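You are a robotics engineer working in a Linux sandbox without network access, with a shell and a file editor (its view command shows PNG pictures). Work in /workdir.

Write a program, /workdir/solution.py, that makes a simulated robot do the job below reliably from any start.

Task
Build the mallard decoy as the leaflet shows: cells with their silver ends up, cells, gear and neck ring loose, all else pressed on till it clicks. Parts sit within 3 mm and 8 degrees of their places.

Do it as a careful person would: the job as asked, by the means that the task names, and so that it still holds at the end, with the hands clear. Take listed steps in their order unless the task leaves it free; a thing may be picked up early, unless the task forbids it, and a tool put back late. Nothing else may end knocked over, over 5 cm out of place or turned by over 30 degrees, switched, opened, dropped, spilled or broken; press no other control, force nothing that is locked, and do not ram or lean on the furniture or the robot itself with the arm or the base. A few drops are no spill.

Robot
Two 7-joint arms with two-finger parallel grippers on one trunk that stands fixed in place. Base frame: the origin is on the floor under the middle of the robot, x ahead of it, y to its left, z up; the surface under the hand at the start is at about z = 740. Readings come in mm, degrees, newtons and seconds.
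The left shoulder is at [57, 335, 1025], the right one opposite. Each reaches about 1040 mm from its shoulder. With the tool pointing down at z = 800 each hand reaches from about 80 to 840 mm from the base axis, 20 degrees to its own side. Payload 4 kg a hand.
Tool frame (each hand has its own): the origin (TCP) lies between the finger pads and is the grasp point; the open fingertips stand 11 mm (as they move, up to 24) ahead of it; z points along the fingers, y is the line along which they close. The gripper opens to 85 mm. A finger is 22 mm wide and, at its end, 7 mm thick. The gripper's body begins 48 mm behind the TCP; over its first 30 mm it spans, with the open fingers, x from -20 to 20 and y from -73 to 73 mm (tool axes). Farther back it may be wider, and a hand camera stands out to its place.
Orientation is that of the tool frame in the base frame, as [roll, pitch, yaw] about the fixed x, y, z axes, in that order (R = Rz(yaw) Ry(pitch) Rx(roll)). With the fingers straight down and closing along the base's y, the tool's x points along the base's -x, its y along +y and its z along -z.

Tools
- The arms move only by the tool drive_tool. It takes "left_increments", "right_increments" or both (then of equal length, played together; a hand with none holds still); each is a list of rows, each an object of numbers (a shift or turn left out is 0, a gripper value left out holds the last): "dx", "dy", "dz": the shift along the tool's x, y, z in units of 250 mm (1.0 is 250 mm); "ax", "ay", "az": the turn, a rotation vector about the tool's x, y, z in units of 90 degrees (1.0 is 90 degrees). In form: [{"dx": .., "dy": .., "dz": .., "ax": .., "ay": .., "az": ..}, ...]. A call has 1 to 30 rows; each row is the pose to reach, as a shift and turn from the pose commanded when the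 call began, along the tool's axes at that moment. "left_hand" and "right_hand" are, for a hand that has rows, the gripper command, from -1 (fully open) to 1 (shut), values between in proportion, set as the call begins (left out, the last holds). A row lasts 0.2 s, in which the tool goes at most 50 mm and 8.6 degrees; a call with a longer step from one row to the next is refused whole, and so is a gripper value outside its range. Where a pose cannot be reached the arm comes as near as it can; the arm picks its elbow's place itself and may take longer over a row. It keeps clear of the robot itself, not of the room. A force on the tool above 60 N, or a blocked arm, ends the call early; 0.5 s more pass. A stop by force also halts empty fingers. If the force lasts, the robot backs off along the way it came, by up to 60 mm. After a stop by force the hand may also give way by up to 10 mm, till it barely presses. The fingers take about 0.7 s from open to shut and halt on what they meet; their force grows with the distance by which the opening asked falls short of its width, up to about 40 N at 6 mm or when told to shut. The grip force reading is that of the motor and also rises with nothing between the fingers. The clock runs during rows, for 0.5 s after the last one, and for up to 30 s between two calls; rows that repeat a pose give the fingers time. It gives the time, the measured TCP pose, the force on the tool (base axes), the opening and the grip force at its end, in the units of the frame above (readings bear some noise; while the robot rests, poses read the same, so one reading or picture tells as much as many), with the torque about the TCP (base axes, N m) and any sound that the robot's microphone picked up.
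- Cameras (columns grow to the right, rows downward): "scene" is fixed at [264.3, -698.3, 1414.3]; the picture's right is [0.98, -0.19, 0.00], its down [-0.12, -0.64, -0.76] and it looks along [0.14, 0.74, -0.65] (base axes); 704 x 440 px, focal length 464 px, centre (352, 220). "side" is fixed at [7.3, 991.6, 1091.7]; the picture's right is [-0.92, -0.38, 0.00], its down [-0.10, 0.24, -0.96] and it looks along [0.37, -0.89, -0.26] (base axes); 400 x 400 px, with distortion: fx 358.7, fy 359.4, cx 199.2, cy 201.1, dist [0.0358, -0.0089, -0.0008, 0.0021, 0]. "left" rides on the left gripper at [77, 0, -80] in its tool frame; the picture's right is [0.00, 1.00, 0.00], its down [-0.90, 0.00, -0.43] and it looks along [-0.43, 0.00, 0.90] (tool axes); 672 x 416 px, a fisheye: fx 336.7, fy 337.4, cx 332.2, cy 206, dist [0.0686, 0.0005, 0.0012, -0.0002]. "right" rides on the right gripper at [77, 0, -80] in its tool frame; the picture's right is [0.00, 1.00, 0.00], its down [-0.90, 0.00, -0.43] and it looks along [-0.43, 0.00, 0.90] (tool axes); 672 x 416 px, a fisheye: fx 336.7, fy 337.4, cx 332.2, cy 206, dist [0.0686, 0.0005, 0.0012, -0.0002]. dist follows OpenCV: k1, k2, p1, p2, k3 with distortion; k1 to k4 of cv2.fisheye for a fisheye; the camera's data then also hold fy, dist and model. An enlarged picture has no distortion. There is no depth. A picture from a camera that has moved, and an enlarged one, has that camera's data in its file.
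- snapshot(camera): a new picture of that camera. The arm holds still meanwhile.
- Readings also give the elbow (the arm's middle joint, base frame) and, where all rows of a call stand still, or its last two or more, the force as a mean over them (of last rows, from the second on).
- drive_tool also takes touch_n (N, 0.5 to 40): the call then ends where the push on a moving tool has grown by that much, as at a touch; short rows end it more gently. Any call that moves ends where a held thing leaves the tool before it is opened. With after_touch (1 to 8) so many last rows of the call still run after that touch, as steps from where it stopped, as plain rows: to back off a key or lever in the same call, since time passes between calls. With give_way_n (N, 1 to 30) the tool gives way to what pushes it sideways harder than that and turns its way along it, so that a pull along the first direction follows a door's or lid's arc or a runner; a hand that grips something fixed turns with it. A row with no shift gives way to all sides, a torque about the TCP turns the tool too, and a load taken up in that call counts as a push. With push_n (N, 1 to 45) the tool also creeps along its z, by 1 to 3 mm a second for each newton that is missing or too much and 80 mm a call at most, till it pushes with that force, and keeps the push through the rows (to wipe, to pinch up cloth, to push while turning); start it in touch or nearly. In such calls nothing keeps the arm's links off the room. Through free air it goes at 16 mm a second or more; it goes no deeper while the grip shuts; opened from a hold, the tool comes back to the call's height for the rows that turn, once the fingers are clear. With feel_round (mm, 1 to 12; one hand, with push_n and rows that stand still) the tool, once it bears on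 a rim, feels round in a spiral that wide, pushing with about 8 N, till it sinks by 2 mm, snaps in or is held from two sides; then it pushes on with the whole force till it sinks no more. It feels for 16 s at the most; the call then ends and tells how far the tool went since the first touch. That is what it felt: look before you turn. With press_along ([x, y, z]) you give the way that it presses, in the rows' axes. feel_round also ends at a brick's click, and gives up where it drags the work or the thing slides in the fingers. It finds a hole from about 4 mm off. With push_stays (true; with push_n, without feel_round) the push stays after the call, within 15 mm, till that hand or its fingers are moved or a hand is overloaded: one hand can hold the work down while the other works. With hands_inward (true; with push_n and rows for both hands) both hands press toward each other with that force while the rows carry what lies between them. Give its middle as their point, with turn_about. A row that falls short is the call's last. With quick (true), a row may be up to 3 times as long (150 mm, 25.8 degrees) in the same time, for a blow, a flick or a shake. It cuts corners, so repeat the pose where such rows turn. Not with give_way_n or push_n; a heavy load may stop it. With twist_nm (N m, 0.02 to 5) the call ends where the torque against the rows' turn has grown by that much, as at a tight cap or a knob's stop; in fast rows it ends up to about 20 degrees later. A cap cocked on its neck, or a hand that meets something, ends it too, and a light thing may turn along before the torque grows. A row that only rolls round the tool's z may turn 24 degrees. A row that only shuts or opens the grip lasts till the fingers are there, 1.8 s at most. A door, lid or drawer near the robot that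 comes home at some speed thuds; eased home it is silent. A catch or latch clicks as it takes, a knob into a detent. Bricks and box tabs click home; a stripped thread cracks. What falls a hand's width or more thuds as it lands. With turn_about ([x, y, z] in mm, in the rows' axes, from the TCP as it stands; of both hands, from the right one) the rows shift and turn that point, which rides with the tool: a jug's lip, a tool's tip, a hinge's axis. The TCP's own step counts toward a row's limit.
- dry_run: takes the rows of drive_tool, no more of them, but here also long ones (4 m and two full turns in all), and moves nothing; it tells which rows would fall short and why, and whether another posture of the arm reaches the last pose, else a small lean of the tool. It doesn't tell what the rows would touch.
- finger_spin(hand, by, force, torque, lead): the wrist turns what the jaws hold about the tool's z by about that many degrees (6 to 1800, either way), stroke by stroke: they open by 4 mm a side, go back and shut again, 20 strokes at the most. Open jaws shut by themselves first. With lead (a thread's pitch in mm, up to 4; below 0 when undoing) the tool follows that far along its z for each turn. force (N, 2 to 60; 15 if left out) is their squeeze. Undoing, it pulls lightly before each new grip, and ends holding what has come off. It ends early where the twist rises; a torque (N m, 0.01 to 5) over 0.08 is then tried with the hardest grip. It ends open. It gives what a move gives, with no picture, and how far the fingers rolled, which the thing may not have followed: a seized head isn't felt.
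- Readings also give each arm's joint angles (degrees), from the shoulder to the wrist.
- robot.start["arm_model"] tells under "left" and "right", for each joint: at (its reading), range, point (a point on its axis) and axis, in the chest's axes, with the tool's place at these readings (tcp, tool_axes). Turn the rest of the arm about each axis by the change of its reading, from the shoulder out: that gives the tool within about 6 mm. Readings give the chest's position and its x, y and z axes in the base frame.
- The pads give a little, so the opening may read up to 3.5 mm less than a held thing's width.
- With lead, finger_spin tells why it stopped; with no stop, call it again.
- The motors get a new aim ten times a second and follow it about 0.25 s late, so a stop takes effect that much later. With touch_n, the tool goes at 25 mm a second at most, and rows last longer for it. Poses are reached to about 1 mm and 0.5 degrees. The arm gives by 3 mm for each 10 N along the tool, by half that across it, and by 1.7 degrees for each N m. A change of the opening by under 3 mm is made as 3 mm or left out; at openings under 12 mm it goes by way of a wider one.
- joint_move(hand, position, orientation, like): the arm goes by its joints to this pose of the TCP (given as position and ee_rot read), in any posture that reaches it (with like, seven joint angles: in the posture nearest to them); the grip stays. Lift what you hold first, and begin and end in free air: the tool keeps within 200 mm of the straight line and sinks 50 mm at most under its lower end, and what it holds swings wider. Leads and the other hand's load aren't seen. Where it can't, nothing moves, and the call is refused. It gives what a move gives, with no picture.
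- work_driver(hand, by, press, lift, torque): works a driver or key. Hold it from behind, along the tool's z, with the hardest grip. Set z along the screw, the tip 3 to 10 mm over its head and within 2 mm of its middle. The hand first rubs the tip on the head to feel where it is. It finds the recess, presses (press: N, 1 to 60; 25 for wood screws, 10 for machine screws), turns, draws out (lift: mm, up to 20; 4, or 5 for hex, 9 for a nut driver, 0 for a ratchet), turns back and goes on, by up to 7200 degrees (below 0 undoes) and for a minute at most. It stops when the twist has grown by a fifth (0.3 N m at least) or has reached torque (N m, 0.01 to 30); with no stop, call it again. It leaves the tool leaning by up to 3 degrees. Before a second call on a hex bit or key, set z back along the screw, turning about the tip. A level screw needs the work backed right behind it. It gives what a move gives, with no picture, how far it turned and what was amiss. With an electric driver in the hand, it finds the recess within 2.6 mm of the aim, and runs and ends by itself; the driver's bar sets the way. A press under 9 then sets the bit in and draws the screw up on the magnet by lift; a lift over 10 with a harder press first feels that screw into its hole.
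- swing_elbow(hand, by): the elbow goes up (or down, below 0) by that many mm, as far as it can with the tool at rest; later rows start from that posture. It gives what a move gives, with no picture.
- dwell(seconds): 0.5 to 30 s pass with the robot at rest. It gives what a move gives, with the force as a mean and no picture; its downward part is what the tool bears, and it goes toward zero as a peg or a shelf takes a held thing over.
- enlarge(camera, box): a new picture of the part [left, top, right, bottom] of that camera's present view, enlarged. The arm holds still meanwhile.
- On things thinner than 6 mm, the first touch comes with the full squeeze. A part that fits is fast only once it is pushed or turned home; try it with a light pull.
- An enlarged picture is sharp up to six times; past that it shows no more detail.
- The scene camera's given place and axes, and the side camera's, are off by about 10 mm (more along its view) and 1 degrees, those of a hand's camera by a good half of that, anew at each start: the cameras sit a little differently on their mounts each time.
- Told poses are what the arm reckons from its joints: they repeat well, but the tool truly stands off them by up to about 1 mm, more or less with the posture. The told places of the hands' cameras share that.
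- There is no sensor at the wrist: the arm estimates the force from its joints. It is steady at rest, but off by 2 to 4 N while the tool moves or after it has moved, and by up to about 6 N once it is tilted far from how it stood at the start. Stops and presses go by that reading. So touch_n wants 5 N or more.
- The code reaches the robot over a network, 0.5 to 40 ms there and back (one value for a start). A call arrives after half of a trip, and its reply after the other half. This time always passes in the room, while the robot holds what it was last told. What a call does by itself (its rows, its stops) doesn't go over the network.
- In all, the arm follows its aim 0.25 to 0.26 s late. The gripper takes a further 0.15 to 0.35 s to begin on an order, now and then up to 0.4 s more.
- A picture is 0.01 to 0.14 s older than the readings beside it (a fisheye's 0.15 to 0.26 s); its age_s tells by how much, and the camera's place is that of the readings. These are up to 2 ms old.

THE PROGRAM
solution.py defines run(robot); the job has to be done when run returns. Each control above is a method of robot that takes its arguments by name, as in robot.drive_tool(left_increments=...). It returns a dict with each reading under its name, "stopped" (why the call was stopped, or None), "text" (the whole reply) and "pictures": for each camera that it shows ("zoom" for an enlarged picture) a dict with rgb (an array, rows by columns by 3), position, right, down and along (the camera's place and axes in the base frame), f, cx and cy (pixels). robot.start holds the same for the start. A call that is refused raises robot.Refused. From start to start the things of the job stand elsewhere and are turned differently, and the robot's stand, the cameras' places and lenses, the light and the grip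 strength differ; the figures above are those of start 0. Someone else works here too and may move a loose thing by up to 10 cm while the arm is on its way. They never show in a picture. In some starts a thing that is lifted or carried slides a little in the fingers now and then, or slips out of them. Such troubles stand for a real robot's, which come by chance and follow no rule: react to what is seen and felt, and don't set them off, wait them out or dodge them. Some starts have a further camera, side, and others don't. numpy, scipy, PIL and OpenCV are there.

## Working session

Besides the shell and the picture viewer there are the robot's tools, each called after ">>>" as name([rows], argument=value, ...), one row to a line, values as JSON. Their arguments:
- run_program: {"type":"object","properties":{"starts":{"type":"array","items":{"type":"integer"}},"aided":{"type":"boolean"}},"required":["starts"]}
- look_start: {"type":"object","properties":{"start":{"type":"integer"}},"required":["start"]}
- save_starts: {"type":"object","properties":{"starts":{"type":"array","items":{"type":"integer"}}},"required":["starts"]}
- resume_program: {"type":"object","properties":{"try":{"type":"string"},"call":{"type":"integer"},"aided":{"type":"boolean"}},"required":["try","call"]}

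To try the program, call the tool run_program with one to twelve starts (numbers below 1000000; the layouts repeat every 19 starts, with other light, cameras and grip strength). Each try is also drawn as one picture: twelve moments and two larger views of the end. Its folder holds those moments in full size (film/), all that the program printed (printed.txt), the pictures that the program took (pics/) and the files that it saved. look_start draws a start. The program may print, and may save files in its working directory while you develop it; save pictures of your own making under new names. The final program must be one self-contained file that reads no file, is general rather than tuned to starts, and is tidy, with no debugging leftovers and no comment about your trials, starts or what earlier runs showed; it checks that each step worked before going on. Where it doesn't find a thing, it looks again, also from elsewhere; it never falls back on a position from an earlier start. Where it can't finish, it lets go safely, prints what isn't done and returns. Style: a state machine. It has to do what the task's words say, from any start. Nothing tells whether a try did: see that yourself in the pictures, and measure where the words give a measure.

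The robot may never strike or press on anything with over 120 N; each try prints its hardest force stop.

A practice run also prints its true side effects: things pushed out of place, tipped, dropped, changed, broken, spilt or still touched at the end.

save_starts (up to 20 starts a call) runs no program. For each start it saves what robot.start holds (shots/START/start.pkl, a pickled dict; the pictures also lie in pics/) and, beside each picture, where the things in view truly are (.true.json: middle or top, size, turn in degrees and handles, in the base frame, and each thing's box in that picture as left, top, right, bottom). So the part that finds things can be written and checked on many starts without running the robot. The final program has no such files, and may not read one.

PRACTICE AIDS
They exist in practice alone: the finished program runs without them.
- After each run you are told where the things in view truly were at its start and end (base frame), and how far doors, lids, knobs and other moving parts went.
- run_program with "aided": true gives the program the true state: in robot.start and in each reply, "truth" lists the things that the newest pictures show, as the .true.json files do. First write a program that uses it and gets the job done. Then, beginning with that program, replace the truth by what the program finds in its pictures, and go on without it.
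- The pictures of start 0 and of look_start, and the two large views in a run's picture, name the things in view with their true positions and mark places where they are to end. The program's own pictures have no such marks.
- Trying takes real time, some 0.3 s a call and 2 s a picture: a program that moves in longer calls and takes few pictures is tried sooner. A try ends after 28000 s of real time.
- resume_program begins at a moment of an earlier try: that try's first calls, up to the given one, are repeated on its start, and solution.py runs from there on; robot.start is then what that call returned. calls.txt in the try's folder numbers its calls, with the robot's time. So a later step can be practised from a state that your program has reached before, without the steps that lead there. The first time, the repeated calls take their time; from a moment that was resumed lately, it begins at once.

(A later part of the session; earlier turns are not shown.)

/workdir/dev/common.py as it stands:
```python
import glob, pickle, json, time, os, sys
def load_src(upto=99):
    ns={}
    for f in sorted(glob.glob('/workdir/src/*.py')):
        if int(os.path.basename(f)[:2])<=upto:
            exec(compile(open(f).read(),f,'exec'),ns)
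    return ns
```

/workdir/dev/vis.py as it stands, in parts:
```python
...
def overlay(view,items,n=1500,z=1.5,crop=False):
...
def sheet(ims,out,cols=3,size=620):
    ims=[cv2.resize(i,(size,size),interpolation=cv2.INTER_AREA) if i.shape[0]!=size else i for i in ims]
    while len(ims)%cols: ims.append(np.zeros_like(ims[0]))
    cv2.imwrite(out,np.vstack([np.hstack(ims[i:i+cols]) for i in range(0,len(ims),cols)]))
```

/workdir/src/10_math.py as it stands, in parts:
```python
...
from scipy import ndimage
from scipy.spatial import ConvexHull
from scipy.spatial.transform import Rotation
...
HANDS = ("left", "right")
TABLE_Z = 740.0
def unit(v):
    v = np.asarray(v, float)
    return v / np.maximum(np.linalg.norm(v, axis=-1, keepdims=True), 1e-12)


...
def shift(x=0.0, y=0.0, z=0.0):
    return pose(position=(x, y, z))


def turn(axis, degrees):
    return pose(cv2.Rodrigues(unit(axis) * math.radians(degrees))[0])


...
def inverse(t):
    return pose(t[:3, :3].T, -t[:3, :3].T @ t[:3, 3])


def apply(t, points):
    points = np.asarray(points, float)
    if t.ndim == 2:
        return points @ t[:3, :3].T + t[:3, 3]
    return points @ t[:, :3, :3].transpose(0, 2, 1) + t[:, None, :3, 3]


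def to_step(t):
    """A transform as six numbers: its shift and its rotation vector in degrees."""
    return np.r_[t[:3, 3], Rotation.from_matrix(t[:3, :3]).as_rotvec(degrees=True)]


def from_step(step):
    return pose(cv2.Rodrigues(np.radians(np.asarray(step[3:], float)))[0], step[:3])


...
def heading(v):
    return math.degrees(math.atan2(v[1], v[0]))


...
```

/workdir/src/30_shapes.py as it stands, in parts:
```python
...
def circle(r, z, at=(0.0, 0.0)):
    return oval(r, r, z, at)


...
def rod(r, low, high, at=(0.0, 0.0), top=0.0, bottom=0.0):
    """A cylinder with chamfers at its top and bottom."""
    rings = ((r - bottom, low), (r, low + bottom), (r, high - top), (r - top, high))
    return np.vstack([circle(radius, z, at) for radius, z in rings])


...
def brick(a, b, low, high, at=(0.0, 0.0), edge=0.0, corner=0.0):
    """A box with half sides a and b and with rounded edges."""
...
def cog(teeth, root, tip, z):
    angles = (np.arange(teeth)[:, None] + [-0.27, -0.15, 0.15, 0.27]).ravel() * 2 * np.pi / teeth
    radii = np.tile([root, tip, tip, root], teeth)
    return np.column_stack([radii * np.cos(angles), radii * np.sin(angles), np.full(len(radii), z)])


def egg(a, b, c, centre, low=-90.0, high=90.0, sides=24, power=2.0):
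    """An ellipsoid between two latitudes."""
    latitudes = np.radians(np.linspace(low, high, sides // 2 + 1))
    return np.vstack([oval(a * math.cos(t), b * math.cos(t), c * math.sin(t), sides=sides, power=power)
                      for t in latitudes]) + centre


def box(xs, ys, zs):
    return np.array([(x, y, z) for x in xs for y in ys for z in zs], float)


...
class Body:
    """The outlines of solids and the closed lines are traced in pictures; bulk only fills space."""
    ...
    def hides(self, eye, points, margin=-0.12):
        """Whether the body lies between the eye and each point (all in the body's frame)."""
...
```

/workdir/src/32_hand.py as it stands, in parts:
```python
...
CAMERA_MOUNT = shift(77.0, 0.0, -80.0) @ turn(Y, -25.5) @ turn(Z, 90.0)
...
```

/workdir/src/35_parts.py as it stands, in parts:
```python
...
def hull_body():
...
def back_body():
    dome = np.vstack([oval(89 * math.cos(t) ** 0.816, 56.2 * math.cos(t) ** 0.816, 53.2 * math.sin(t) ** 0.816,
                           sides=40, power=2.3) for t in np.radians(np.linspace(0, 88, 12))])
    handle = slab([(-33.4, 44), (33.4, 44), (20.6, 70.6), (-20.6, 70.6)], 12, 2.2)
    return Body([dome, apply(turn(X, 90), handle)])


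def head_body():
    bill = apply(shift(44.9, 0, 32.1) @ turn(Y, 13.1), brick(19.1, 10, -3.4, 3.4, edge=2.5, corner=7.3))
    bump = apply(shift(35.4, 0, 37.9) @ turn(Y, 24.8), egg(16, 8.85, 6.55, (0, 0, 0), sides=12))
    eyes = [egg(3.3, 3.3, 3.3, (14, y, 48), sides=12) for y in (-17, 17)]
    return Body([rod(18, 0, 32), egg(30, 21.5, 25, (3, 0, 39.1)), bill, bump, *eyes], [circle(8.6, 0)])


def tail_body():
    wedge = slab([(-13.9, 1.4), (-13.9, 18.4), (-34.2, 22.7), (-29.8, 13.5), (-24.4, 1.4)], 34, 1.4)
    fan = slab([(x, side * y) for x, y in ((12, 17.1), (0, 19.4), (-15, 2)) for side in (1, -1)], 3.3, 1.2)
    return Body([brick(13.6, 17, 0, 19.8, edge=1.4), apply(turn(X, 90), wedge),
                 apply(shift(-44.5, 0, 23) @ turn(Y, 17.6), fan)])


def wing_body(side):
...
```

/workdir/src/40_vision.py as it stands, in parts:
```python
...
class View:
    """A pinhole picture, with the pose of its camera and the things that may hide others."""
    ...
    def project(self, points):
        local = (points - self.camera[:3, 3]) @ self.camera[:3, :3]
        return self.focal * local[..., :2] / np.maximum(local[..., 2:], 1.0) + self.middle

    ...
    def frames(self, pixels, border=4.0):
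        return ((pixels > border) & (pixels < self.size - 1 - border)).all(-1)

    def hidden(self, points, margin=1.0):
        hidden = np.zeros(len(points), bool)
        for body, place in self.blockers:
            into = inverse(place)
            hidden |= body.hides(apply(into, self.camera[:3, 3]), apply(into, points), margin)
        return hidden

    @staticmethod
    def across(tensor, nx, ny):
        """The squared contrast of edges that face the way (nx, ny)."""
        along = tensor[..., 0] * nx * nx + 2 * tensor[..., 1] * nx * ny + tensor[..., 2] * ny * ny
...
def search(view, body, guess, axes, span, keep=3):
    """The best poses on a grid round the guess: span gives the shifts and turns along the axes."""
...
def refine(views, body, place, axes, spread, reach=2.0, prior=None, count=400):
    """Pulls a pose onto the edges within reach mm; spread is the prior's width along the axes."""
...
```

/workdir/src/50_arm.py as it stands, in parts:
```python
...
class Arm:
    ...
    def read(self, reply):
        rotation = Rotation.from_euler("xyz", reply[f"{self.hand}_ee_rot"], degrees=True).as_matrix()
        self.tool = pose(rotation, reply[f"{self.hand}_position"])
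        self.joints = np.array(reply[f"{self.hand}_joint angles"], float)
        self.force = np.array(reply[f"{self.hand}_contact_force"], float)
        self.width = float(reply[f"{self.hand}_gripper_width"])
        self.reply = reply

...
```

View /workdir/view/a.png

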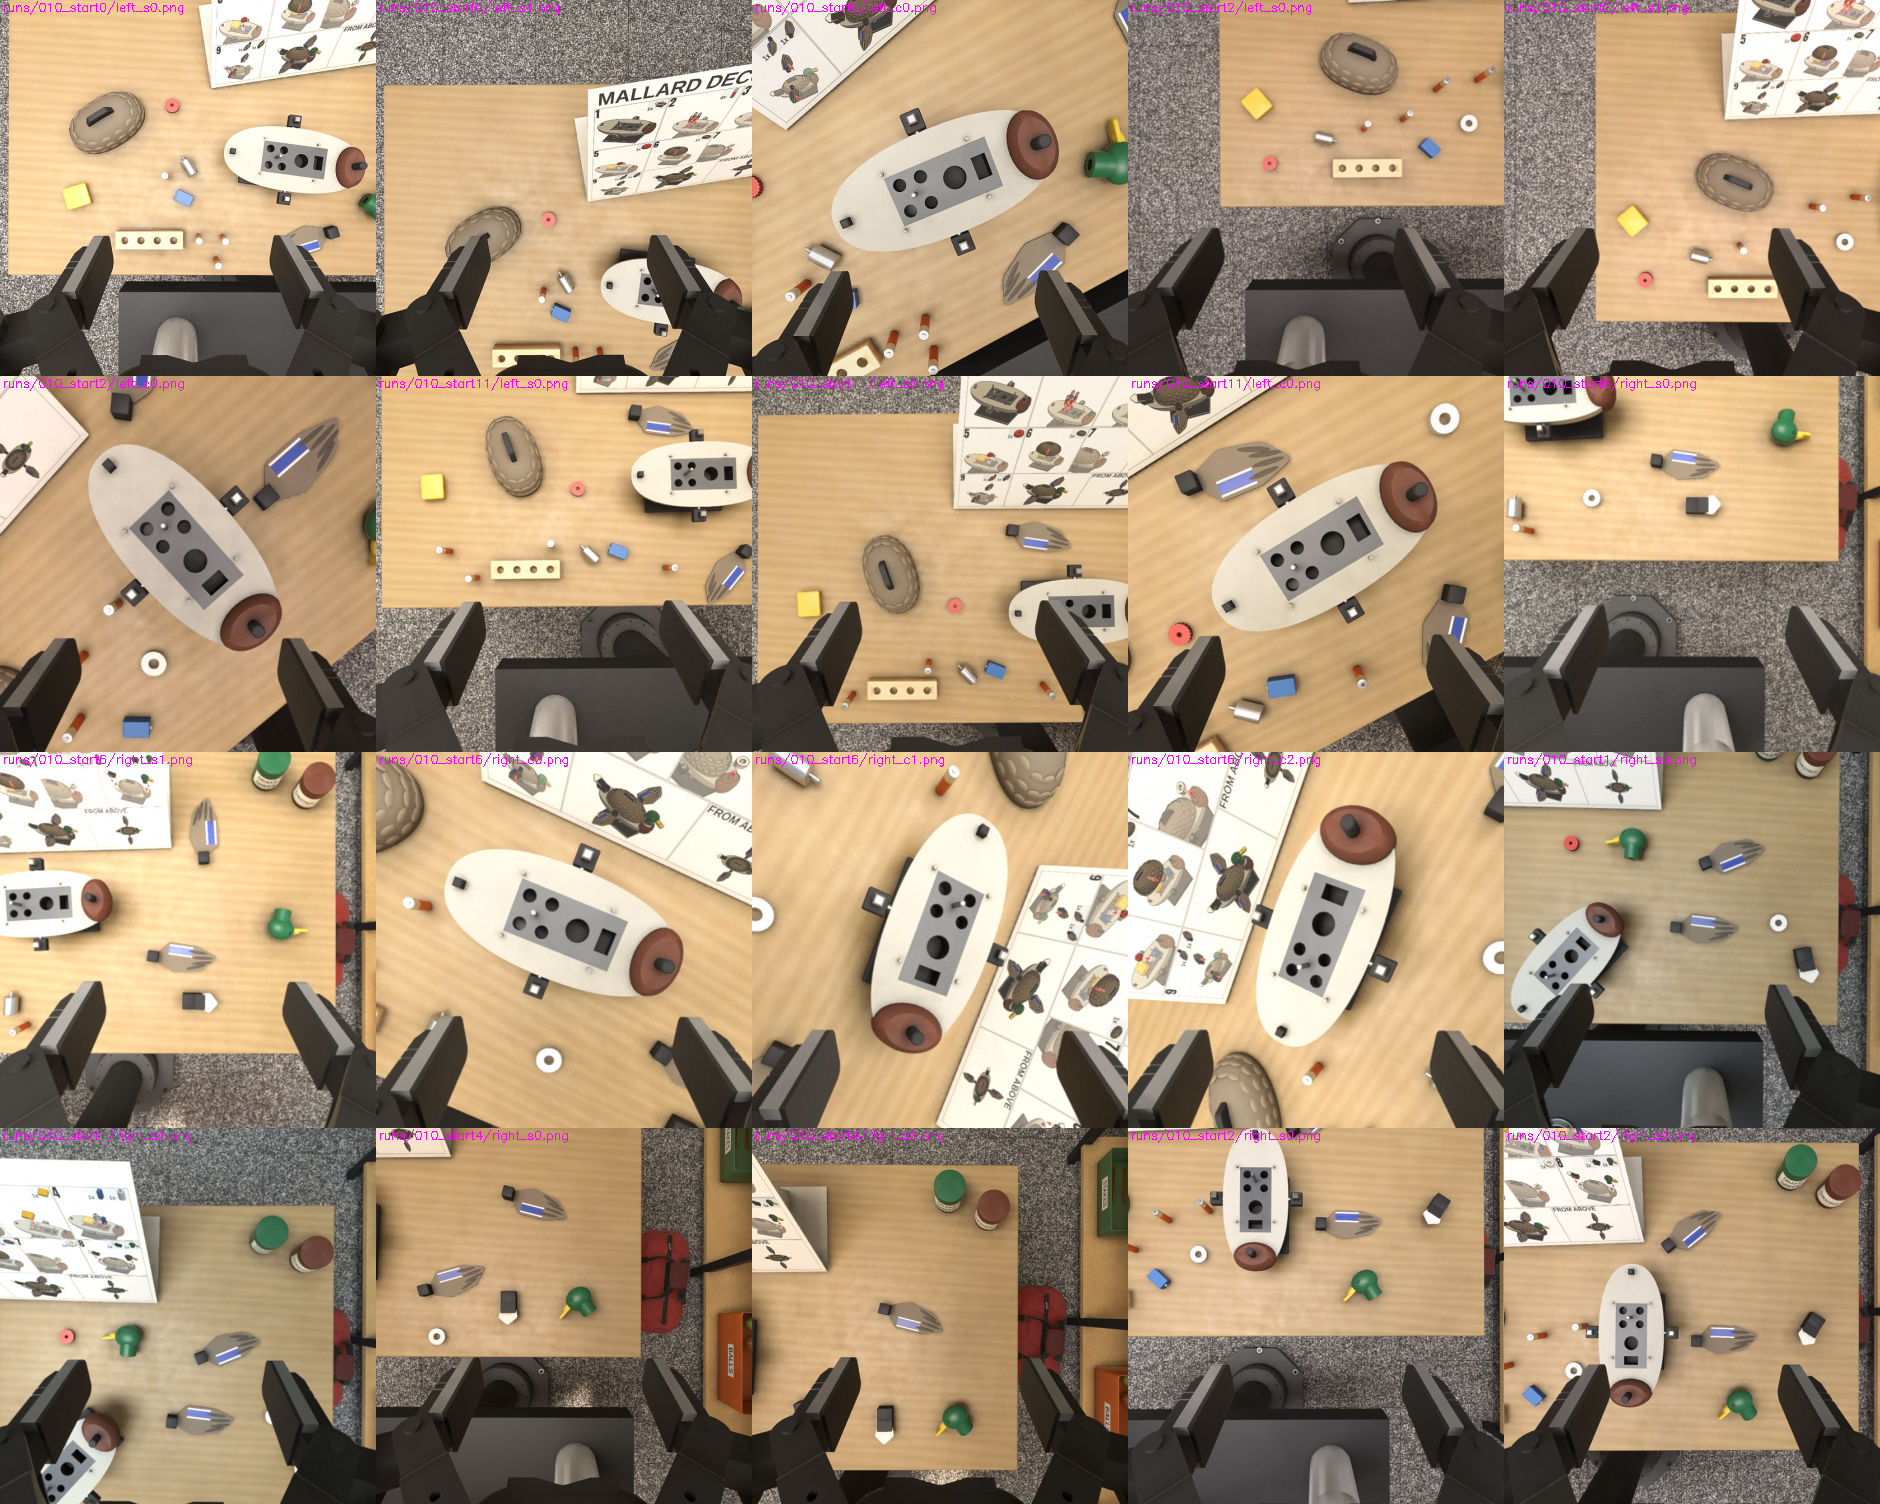

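```bash
cd /workdir; python3 - <<'E'
s=open('src/10_math.py').read()
s=s.replace("from scipy.spatial import ConvexHull","from scipy.optimize import least_squares\nfrom scipy.spatial import ConvexHull")
open('src/10_math.py','w').write(s)
s=open('src/40_vision.py').read()
s=s.replace('''    def hidden(self, points, margin=1.0):
        hidden = np.zeros(len(points), bool)
        for body, place in self.blockers:
            into = inverse(place)
            hidden |= body.hides(apply(into, self.camera[:3, 3]), apply(into, points), margin)
        return hidden
''','''    def hidden(self, points, margin=1.0):
        hidden = np.zeros(len(points), bool)
        for body, place in self.blockers:
            into = inverse(place)
            eye, local = apply(into, self.camera[:3, 3]), apply(into, points)
            near = np.linalg.norm(np.cross(unit(local - eye), body.centre - eye), axis=1) < body.radius + margin
            if (near & ~hidden).any():
                hidden[near] |= body.hides(eye, local[near], margin)
        return hidden
''')
s+='''def calibrate(views, fits, axes):
    """The camera's mount that lets free fits of one thing on the table agree, and their worst misfit."""
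    loose = np.diag([0.3, 0.3, 0.3, 0.03, 0.03, 0.03]) ** 2
    weights = [np.linalg.cholesky(np.linalg.inv(np.linalg.inv(f.information + 1e-6 * np.eye(6)) + loose)).T for f in fits]
    level = shift(*fits[0].place[:2, 3], TABLE_Z) @ turn(Z, heading(fits[0].place[:, 0]))

    def misfits(x):
        mount, place = CAMERA_MOUNT @ from_step(x[:6]), level @ from_step(x[6:])
        steps = [to_step(inverse(axes) @ v.tool @ mount @ inverse(v.camera) @ f.place @ inverse(place) @ axes)
                 for v, f in zip(views, fits)]
        return np.concatenate([x / [6, 6, 6, 0.6, 0.6, 0.6, 50, 50, 0.4, 0.05, 0.05, 10],
                               *(w @ step for w, step in zip(weights, steps))])

    found = least_squares(misfits, np.zeros(12), diff_step=1e-3, x_scale=1.0)
    return CAMERA_MOUNT @ from_step(found.x[:6]), np.abs(found.fun[12:]).max()


'''
s=s.replace(", diff_step=1e-3, x_scale=1.0","")
open('src/40_vision.py','w').write(s)
E
cat > dev/data.py <<'E'
from vis import *
import re
def survey(d):
    out={}
    for f in sorted(glob.glob(d+'/*_[sc]?.pkl')):
        p=pickle.load(open(f,'rb')); v=View(p['pic'],p['tool'],CAMERA_MOUNT,p['opening']); v.hand=p['hand']; v.name=os.path.basename(f)[:-4]; out[v.name]=v
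    return out
def truth(s):
    th=[]
    for f in glob.glob(f'/workdir/shots/{s%19}/pics/*.true.json'):
        for t in json.load(open(f))['things']:
            if not any(t['name']==u['name'] and t['centre']==u['centre'] for u in th): th.append(t)
    return th
def at(t): return shift(t['centre'][0],t['centre'][1],740)@turn(Z,t['yaw'])
E
cat > dev/t4.py <<'E'
from data import *
H=hull_body(); mounts={}
for d in sorted(glob.glob('runs/010_start*')):
    s=int(d.split('start')[1]); V=survey(d); T=at([t for t in truth(s) if 'hull' in t['name']][0])@shift(-1.3); ax=shift(*apply(T,[0,0,85]))
    for h in HANDS:
        vs=[V[f'{h}_c{i}'] for i in range(3)]; t0=time.time(); fits=[]
        for v in vs:
            c,st=search(v,H,T,ax,(25,25,0,0,0,0),1); f=refine([v],H,c[0],ax,(9,9,9,1,1,2),2*st,count=600); f=refine([v],H,f.place,ax,(9,9,9,1,1,2),1.5,count=900); fits.append(f)
        M,mis=calibrate(vs,fits,ax); mounts[s,h]=M
        P=[v.tool@M@inverse(v.camera)@f.place for v,f in zip(vs,fits)]
        print(s,h,to_step(inverse(CAMERA_MOUNT)@M),round(mis,1),[round(f.support,2) for f in fits],round(time.time()-t0,1)); print(np.array([to_step(inverse(T@shift(z=85))@p@shift(z=85)) for p in P]).round(2).tolist())
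pickle.dump(mounts,open('dev/mounts.pkl','wb'))
E
python3 dev/t4.py
```

```text
0 left [ -1.35  -3.06 -13.59   0.17  -0.12  -0.01] 0.5 [np.float64(0.92), np.float64(0.91), np.float64(0.92)] 0.3
[[0.38, -0.7, -0.23, -0.09, -0.01, 0.45], [0.34, -0.54, 0.25, -0.06, -0.04, 0.44], [0.28, -0.59, -0.39, -0.05, 0.08, 0.46]]
0 right [ 2.56 -0.65 -2.07  0.46  0.22  0.04] 0.4 [np.float64(0.88), np.float64(0.88), np.float64(0.88)] 0.3
[[1.44, -1.19, -0.25, -0.12, -0.09, 0.87], [1.23, -1.21, 0.09, -0.09, -0.08, 0.94], [1.36, -1.09, 0.11, -0.1, 0.14, 0.87]]
1 left [ 0.04  1.09 -6.11 -0.07  0.22  0.04] 0.4 [np.float64(0.92), np.float64(0.92), np.float64(0.92)] 0.2
[[-0.07, -0.89, 0.04, -0.0, -0.02, -0.47], [-0.07, -0.69, -0.16, -0.03, 0.04, -0.48], [-0.17, -0.75, -0.08, 0.04, 0.11, -0.5]]
1 right [ 5.25  0.28 -1.44 -0.45 -0.06 -0.01] 0.6 [np.float64(0.9), np.float64(0.9), np.float64(0.9)] 0.2
[[-0.37, -0.64, 0.04, 0.02, -0.17, -0.72], [-0.04, -0.66, 0.12, 0.19, 0.3, -0.7], [-0.16, -0.62, -0.22, -0.22, 0.09, -0.7]]
11 left [-3.83  3.87 -1.47  0.23 -0.1  -0.  ] 0.6 [np.float64(0.91), np.float64(0.91), np.float64(0.91)] 0.3
[[-0.26, -0.21, 0.06, 0.0, 0.19, 0.24], [0.01, -0.15, -0.18, 0.02, 0.33, 0.19], [-0.19, -0.04, -0.01, 0.0, 0.06, 0.24]]
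11 right [-4.69 -0.18  2.33 -0.36 -0.09 -0.01] 0.8 [np.float64(0.93), np.float64(0.93), np.float64(0.92)] 0.3
[[-0.76, -0.35, 0.15, -0.01, 0.22, 0.1], [-0.79, -0.48, 0.25, 0.14, 0.19, 0.14], [-0.89, -0.46, -0.47, 0.12, 0.16, 0.14]]
2 left [ 4.49  1.9  -3.04  0.07 -0.27 -0.03] 0.4 [np.float64(0.9), np.float64(0.91), np.float64(0.92)] 0.3
[[-0.41, 0.15, 0.02, 0.03, 0.02, 0.51], [-0.39, 0.18, -0.24, 0.03, 0.04, 0.53], [-0.34, 0.14, -0.2, 0.25, 0.15, 0.48]]
2 right [-0.57 -1.52 -3.92 -0.08  0.11  0.01] 0.3 [np.float64(0.92), np.float64(0.92), np.float64(0.93)] 0.3
[[-0.22, -0.38, -0.16, -0.02, 0.13, 0.27], [-0.35, -0.49, 0.05, -0.11, -0.02, 0.24], [-0.39, -0.47, -0.04, 0.02, 0.08, 0.27]]
4 left [-0.52  3.04  3.97  0.43  0.2   0.03] 0.5 [np.float64(0.91), np.float64(0.92), np.float64(0.91)] 0.2
[[-0.05, 0.96, 0.02, 0.04, 0.27, 0.6], [0.01, 0.7, -0.21, 0.02, -0.04, 0.53], [0.28, 0.86, 0.25, -0.02, 0.22, 0.59]]
4 right [  0.15   0.21 -10.93  -0.04   0.2   -0.  ] 0.2 [np.float64(0.92), np.float64(0.91), np.float64(0.9)] 0.3
[[-0.15, 0.38, -0.13, 0.06, 0.08, 0.21], [-0.07, 0.39, 0.03, 0.13, 0.15, 0.22], [-0.11, 0.4, -0.26, 0.14, 0.0, 0.21]]
6 left [-3.11 -3.96  4.16 -0.03  0.26 -0.26] 1.1 [np.float64(0.91), np.float64(0.89), np.float64(0.89)] 0.2
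[[1.05, -0.11, 0.27, 0.28, 0.2, 0.18], [1.22, 0.07, -0.87, 0.4, -0.05, 0.19], [1.13, -0.2, 0.48, 0.32, 0.18, 0.22]]
6 right [-2.65  2.23  0.78  0.05  0.15 -0.05] 0.5 [np.float64(0.89), np.float64(0.88), np.float64(0.86)] 0.2
[[-0.65, -0.88, -0.13, -0.04, 0.19, -0.43], [-0.7, -0.9, 0.33, 0.08, -0.04, -0.51], [-0.59, -0.77, -0.28, 0.19, 0.24, -0.36]]
```

```bash
cd /workdir; cat >> src/35_parts.py <<'E'
BODIES = dict(
    hull=hull_body(), back=back_body(), head=head_body(), tail=tail_body(), left=wing_body(1), right=wing_body(-1),
    cell=Body([rod(7, 0, 48), rod(2.55, 48, 50, top=0.3)], [circle(7.02, 34.2), circle(7, 48)]),
    gear=Body([], [cog(20, 15.4, 16.55, 9), circle(4.35, 9)], [rod(15.1, 0, 9)]),
    ring=Body([rod(18.5, 0, 9, top=0.4, bottom=0.4)], [circle(8.55, 9), circle(18.1, 9)]),
    lid=Body([brick(24.5, 27.5, 0, 13, edge=2, corner=5.4)]),
    motor=Body([rod(13, 0, 37.8, top=0.25, bottom=1.5), rod(3, 37.8, 50, top=1)], [circle(13, 1.5), circle(13, 37.5)]),
    receiver=Body([brick(8, 13, 0, 39.8, edge=1.2), egg(3, 3, 3, (0, 0, 38.4), sides=12)]),
)
E
cat >> dev/data.py <<'E'
def short(t): n=t['name'].split(); return n[0] if n[-1]=='wing' else n[-1]
REST=dict(hull=shift(-1.3),motor=shift(0,0,13)@turn(Y,90)@shift(0,0,-25),receiver=shift(0,0,8)@turn(Y,90)@shift(0,0,-20),tail=shift(23.5),left=shift(2.9,-62.3),right=shift(2.9,62.3))
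E
cat > dev/t5.py <<'E'
from data import *
t3={short(t):t for t in truth(3)}
for n in 'head motor receiver tail left'.split():
    P,T=pickle.load(open(f'dev/fit2_{n}.pkl','rb')); print(n,to_step(inverse(at(t3[n]))@T), (inverse(at(t3[n]))@T)[:3,:3].round(3).tolist())
print([t for s in range(19) for t in truth(s) if short(t) in('leaflet',)][:8]); print({short(t) for s in range(19) for t in truth(s)})
E
python3 dev/t5.py
```

```text
head [-18.83  31.88  16.97  83.81   8.18  -7.85] [[0.984, 0.179, 0.013], [-0.006, 0.103, -0.995], [-0.18, 0.978, 0.102]]
motor [-25.27  -0.43  13.01  -0.24  90.     0.24] [[0.0, -0.005, 1.0], [0.0, 1.0, 0.005], [-1.0, 0.0, 0.0]]
receiver [  20.03    0.36    7.97  127.09    0.41 -127.09] [[0.0, 0.006, -1.0], [-0.0, -1.0, -0.006], [-1.0, 0.0, -0.0]]
tail [23.46  0.55 -0.01  0.   -0.    0.27] [[1.0, -0.005, -0.0], [0.005, 1.0, -0.0], [0.0, 0.0, 1.0]]
left [  2.86 -62.34  -0.04   0.     0.    -0.16] [[1.0, 0.003, 0.0], [-0.003, 1.0, -0.0], [-0.0, 0.0, 1.0]]
[{'name': 'leaflet', 'centre': [782.0, -26.0, 873.0], 'size': [420.0, 193.0, 265.0], 'yaw': -91.0, 'tilt': 0, 'foot_top_z': [740.0, 1005.0], 'box': [3, 88, 152, 230]}, {'name': 'leaflet', 'centre': [763.0, -85.0, 873.0], 'size': [420.0, 193.0, 265.0], 'yaw': -89.0, 'tilt': 0, 'foot_top_z': [740.0, 1005.0], 'box': [244, 49, 402, 230]}, {'name': 'leaflet', 'centre': [765.0, -106.0, 873.0], 'size': [420.0, 193.0, 265.0], 'yaw': -91.0, 'tilt': 0, 'foot_top_z': [740.0, 1005.0], 'box': [-2, 186, 135, 345]}]
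{'ring', 'leaflet', 'left', 'head', 'gear', 'block', 'back', 'hull', 'tail', 'cell', 'right', 'lid', 'motor', 'receiver'}
```

```bash
cd /workdir; cat >> dev/data.py <<'E'
REST['head']=from_step([-18.83,31.88,16.97,83.81,8.18,-7.85])
mounts=pickle.load(open('/workdir/dev/mounts.pkl','rb'))
def calibrated(d):
    s=int(d.split('start')[1]); V=survey(d)
    for v in V.values(): v.camera=v.tool@mounts[s,v.hand]
    return s,V
E
cat > dev/t6.py <<'E'
from data import *
MK=dict(hull=dict(breast=[(110,25,101),(110,-25,101),(94,0,101),(126,0,101)],plate=[(0,20,85),(0,-20,85),(35,22,85),(35,-22,85)],deck=[(-90,0,85),(0,48,85),(0,-48,85)]),
 back=dict(handle=[(0,0,72.8),(12,0,72.8),(-12,0,72.8)],dome=[(0,20,51),(0,-20,51),(50,0,47),(-50,0,47)]),
 head=dict(green=[(3,21.5,39),(0,18,10),(-12,18,39)],bill=[(50,10,31)]),tail=dict(black=[(0,0,19.8),(-22,0,22)],fan=[(-46,0,25.3)]),
 left=dict(patch=[(-20,45,3.2),(-20,65,3.2)],cube=[(0,0,20.3)],wing=[(5,50,3)]),right=dict(patch=[(-20,-45,3.2),(-20,-65,3.2)]),
 cell=dict(orange=[(7*np.cos(t),7*np.sin(t),18) for t in np.arange(8)*np.pi/4],top=[(4.5,0,48),(-4.5,0,48)]),gear=dict(red=[(10,0,9),(-10,0,9),(0,10,9)]),ring=dict(white=[(13,0,9),(-13,0,9),(0,13,9)]),
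 lid=dict(yellow=[(0,0,13),(15,15,13),(-15,-15,13)]),receiver=dict(blue=[(-8,0,10),(-8,0,30)]),motor=dict(steel=[(-13,0,10),(-13,0,28)]),block=dict(wood=[(0,15,22),(0,-15,22)]))
def table(v):
    im=v.rgb[::4,::4].reshape(-1,3); h=cv2.cvtColor(im[None],cv2.COLOR_RGB2HSV_FULL)[0].astype(float); h[:,0]*=360/256
    m=(h[:,0]>20)&(h[:,0]<55)&(h[:,1]>55)&(h[:,1]<150)&(h[:,2]>100); return np.median(im[m],0)
S={}
for d in sorted(glob.glob('runs/010_start*')):
    s,V=calibrated(d); th=[t for t in truth(s) if short(t)!='leaflet']; BODIES['block']=Body([brick(75,20,0,22)])
    pl=[(short(t),at(t)@REST.get(short(t),np.eye(4))) for t in th]
    for v in V.values():
        tb=table(v); S.setdefault('table',[]).append((tb,tb)); base=v.blockers[:]
        for n,T in pl:
            v.blockers=base+[(BODIES[m],U) for m,U in pl if U is not T]
            for k,P in MK[n].items():
                P=np.array(P,float); W=apply(T,P); px=v.project(W); eye=apply(inverse(T),v.camera[:3,3])
                ok=v.frames(px,8)&~v.hidden(W,3)&~BODIES[n].hides(eye,P+unit(eye-P)*1.5,0)
                if k=='orange': ok&=(unit(P*[1,1,0])*unit(eye-P)).sum(1)>.25
                for u,w in px[ok].round().astype(int): S.setdefault(k,[]).append((v.rgb[w-1:w+2,u-1:u+2].reshape(-1,3).mean(0),tb))
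for k,a in S.items():
    a=np.array(a); c=a[:,0]; n=c/a[:,1]*[210,175,125]
    o=[]
    for x in(c,n):
        h=cv2.cvtColor((x[None]/255).astype(np.float32),cv2.COLOR_RGB2HSV)[0]; h[:,0]=(h[:,0]+60)%360-60
        o.append(' '.join('%s[%s]'%(nm,' '.join(f%q for q in np.percentile(h[:,i],[1,10,50,90,99]))) for i,(nm,f) in enumerate((('H','%.0f'),('S','%.2f'),('V','%.2f')))))
    print(k.ljust(7),len(a),o[0],'\n          ',o[1])
E
python3 dev/t6.py
```

```text
table   60 H[32 33 34 38 39] S[0.30 0.31 0.38 0.42 0.43] V[0.67 0.72 0.80 0.90 0.96] 
           H[35 35 35 35 35] S[0.40 0.40 0.40 0.40 0.40] V[0.82 0.82 0.82 0.82 0.82]
breast  153 H[12 13 15 17 18] S[0.30 0.38 0.46 0.51 0.55] V[0.37 0.43 0.50 0.58 0.66] 
           H[15 16 17 18 19] S[0.37 0.42 0.48 0.52 0.54] V[0.39 0.46 0.53 0.57 0.59]
plate   194 H[-51 15 37 206 289] S[0.01 0.02 0.04 0.08 0.10] V[0.46 0.49 0.57 0.65 0.70] 
           H[35 38 44 50 72] S[0.02 0.04 0.06 0.09 0.10] V[0.46 0.51 0.58 0.63 0.70]
deck    143 H[30 34 40 74 86] S[0.01 0.05 0.11 0.16 0.19] V[0.70 0.80 0.89 1.00 1.00] 
           H[38 40 42 45 57] S[0.04 0.12 0.15 0.17 0.18] V[0.84 0.87 0.92 0.97 1.00]
orange  193 H[17 17 18 23 32] S[0.40 0.61 0.77 0.83 0.85] V[0.39 0.46 0.57 0.66 0.72] 
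           H[17 18 19 23 33] S[0.43 0.62 0.78 0.84 0.85] V[0.45 0.50 0.57 0.65 0.71]
top     159 H[-17 16 36 68 209] S[0.00 0.00 0.04 0.16 0.33] V[0.59 0.74 0.96 1.00 1.00] 
           H[30 33 40 57 124] S[0.02 0.05 0.08 0.16 0.36] V[0.64 0.78 0.92 1.05 1.14]
steel   44 H[-60 -4 30 91 206] S[0.00 0.00 0.01 0.06 0.11] V[0.62 0.75 1.00 1.00 1.00] 
           H[-13 25 47 91 177] S[0.00 0.01 0.06 0.09 0.14] V[0.62 0.77 0.93 1.02 1.03]
green   56 H[124 134 139 146 149] S[0.22 0.29 0.45 0.53 0.56] V[0.39 0.42 0.49 0.59 0.63] 
           H[121 129 134 140 143] S[0.22 0.28 0.42 0.53 0.56] V[0.44 0.46 0.50 0.61 0.68]
bill    24 H[42 44 50 54 56] S[0.41 0.52 0.61 0.67 0.68] V[0.68 0.78 0.96 1.00 1.00] 
           H[43 46 48 51 55] S[0.44 0.57 0.62 0.67 0.70] V[0.80 0.85 0.98 1.10 1.12]
cube    43 H[-12 -0 27 209 215] S[0.03 0.04 0.06 0.13 0.14] V[0.23 0.26 0.28 0.34 0.38] 
           H[22 28 34 38 43] S[0.06 0.07 0.10 0.11 0.12] V[0.25 0.27 0.30 0.35 0.38]
wing    37 H[28 29 32 36 38] S[0.16 0.19 0.26 0.31 0.33] V[0.47 0.51 0.58 0.69 0.76] 
           H[32 33 34 35 36] S[0.26 0.27 0.29 0.30 0.31] V[0.55 0.56 0.61 0.66 0.68]
red     85 H[2 4 5 7 8] S[0.43 0.46 0.58 0.63 0.65] V[0.82 0.88 0.94 1.00 1.00] 
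           H[5 6 7 8 9] S[0.47 0.49 0.57 0.68 0.70] V[0.86 0.91 0.96 1.03 1.12]
patch   118 H[229 230 231 234 240] S[0.22 0.31 0.51 0.60 0.63] V[0.60 0.66 0.78 0.92 0.99] 
           H[229 230 231 233 236] S[0.20 0.32 0.51 0.57 0.60] V[0.65 0.69 0.77 0.88 0.94]
blue    54 H[213 214 216 217 218] S[0.34 0.41 0.49 0.52 0.55] V[0.64 0.73 0.82 0.91 0.98] 
           H[212 213 214 215 216] S[0.30 0.37 0.47 0.53 0.54] V[0.73 0.76 0.80 0.83 0.87]
yellow  27 H[47 48 52 60 60] S[0.32 0.40 0.50 0.58 0.63] V[0.92 0.93 1.00 1.00 1.00] 
           H[48 49 52 58 61] S[0.35 0.40 0.51 0.59 0.64] V[0.86 0.88 0.96 1.03 1.03]
handle  43 H[8 11 29 199 207] S[0.03 0.04 0.08 0.12 0.13] V[0.28 0.31 0.32 0.38 0.41] 
           H[28 30 35 39 44] S[0.08 0.08 0.10 0.12 0.13] V[0.28 0.31 0.34 0.36 0.37]
dome    59 H[27 29 33 38 40] S[0.16 0.19 0.27 0.31 0.32] V[0.45 0.55 0.61 0.70 0.73] 
           H[30 33 34 35 36] S[0.23 0.27 0.29 0.31 0.32] V[0.46 0.59 0.62 0.66 0.69]
wood    20 H[38 40 44 59 60] S[0.11 0.18 0.25 0.28 0.31] V[0.92 0.93 0.99 1.00 1.00] 
           H[39 40 45 61 62] S[0.17 0.18 0.27 0.32 0.34] V[0.86 0.89 0.96 1.09 1.16]
white   86 H[-60 13 39 180 215] S[0.00 0.00 0.01 0.08 0.15] V[0.79 0.86 1.00 1.00 1.00] 
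           H[2 23 52 88 185] S[0.01 0.02 0.05 0.10 0.17] V[0.81 0.91 1.00 1.11 1.13]
black   21 H[-17 -10 27 38 222] S[0.03 0.04 0.07 0.12 0.13] V[0.24 0.25 0.28 0.36 0.38] 
           H[23 24 32 36 41] S[0.06 0.07 0.08 0.12 0.12] V[0.26 0.26 0.29 0.38 0.40]
fan     9 H[0 0 42 68 100] S[0.00 0.00 0.02 0.08 0.09] V[0.87 0.91 1.00 1.00 1.00] 
           H[41 43 49 58 66] S[0.02 0.03 0.06 0.11 0.13] V[0.85 0.87 0.99 1.08 1.11]
```

```bash
cd /workdir; cat dev/bundle.py; cat > dev/t7.py <<'E'
from data import *
from scipy.optimize import minimize
s,V=calibrated('runs/010_start1'); tr={short(t):t for t in truth(1)}; print(tr['leaflet'])
ims=[]
T=at(tr['leaflet'])@turn(Z,90)@shift(-96.5)
for d,h in((140,262),(157,252),(165,265)):
    B=Body([np.vstack([box((0,3),(-210,210),(0,)),box((d,d+3),(-210,210),(h,))])])
    ims+=[overlay(V[n],[(B,T)],z=1) for n in('left_s1','right_s1')]
sheet(ims,'view/a.png',3,620)
E
python3 dev/t7.py
```

```text
from vis import *
def bundle(make,P,views,place,axes,spread,fixed=(),mount=np.zeros(6),mount_sd=(8,8,8,1,1,1),station_sd=(.4,.4,.4,.03,.03,.03),widths=(4,3,2,1.5,1,.7,.5,.4,.3,.25,.2,.2),count=900,gsd=3,verbose=True):
    """make(P)->(solids,lines,bulk). views need .cam0 and .station"""
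    P=dict(P); keys=[k for k in P if k not in fixed]; st=sorted({v.station for v in views})
    ng=len(keys); x=np.r_[[P[k] for k in keys],np.zeros(6),mount,np.zeros(6*len(st))].astype(float)
    x0=x.copy(); sd=np.maximum(np.r_[[gsd]*ng,spread,mount_sd,np.tile(station_sd,len(st))],1e-4)
    def par(x): return {**P,**dict(zip(keys,x[:ng]))}
    def verts(x):
        r=make(par(x)); return np.vstack([*r[0],*r[1]])
    def plc(x): return axes@from_step(x[ng:ng+6])@inverse(axes)@place
    def cam(x,v):
        k=ng+12+6*st.index(v.station); return v.cam0@from_step(x[ng+6:ng+12])@from_step(x[k:k+6])
    for w in widths:
        B=Body(*make(par(x))); V=B.vertices; dV=[(verts(x+1e-3*np.eye(len(x))[i])-V)/1e-3 for i in range(ng)]
        T=plc(x); J=[];O=[];S=[]
        for v in views:
            v.camera=cam(x,v); TRACE_HOOK[:]=[1]
            pts,nm,_=trace(v,B,T,count); a,b,t=TRACE_HOOK
            if len(pts)==0: continue
            px=v.project(pts); sc=v.scale(apply(T,B.centre)); j=np.zeros((len(pts),len(x))); loc=V[b]*(1-t)+V[a]*t
            f=lambda q:((v.project(q)-px)*nm).sum(1)/1e-3/sc
            for i in range(ng): j[:,i]=f(pts+1e-3*(dV[i][b]*(1-t)+dV[i][a]*t)@T[:3,:3].T)
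            for i in range(ng,ng+6): j[:,i]=f(apply(plc(x+1e-3*np.eye(len(x))[i]),loc))
            k=ng+12+6*st.index(v.station)
            for i in range(6):
                v.camera=cam(x+1e-3*np.eye(len(x))[k+i],v); j[:,k+i]=j[:,ng+6+i]=f(pts)
            v.camera=cam(x,v); o,s=v.edges_near(px,nm,math.ceil(2.5*w*sc)+2); J.append(j);O.append(o/sc);S.append(s)
        J,O,S=np.vstack(J),np.vstack(O),np.vstack(S); d=np.zeros(len(x))
        for it in range(6):
            m=S*np.exp(-.5*((O-(J@d)[:,None])/w)**2); W=m/(m.sum(1,keepdims=True)+.15)*.1/max(w,.3)**2
            A=J.T@(J*W.sum(1)[:,None])+np.diag(1/sd**2); d=np.linalg.solve(A,J.T@(W*O).sum(1)-(x-x0)/sd**2)
        x=x+d; x0[:ng]=x[:ng]
        sup=(S*np.exp(-.5*((O-(J@d)[:,None])/.3)**2)).max(1).mean()
    err=np.sqrt(np.diag(np.linalg.inv(A)))
    for v in views: v.camera=cam(x,v)
    if verbose:
        print('support %.2f'%sup,'pose',x[ng:ng+6],'mount',x[ng+6:ng+12],'+-',err[ng+6:ng+12]); print('stations',x[ng+12:].reshape(-1,6).std(0))
        print(', '.join('%s=%.2f%s'%(k,x[i],'' if err[i]<.15 else '(%.1f)'%err[i]) for i,k in enumerate(keys)))
    return par(x),plc(x),x[ng+6:ng+12],x[ng+12:].reshape(-1,6)
def stations(files):
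    vs=[loadview(f) for f in files]
    for v in vs: v.cam0=v.camera.copy(); v.station=tuple(v.p['T'][:3,3].round(0))+tuple(v.p['T'][:3,0].round(2))
    return vs
{'name': 'leaflet', 'centre': [782.0, -26.0, 873.0], 'size': [420.0, 193.0, 265.0], 'yaw': -91.0, 'tilt': 0, 'foot_top_z': [740.0, 1005.0], 'box': [3, 88, 152, 230]}
```

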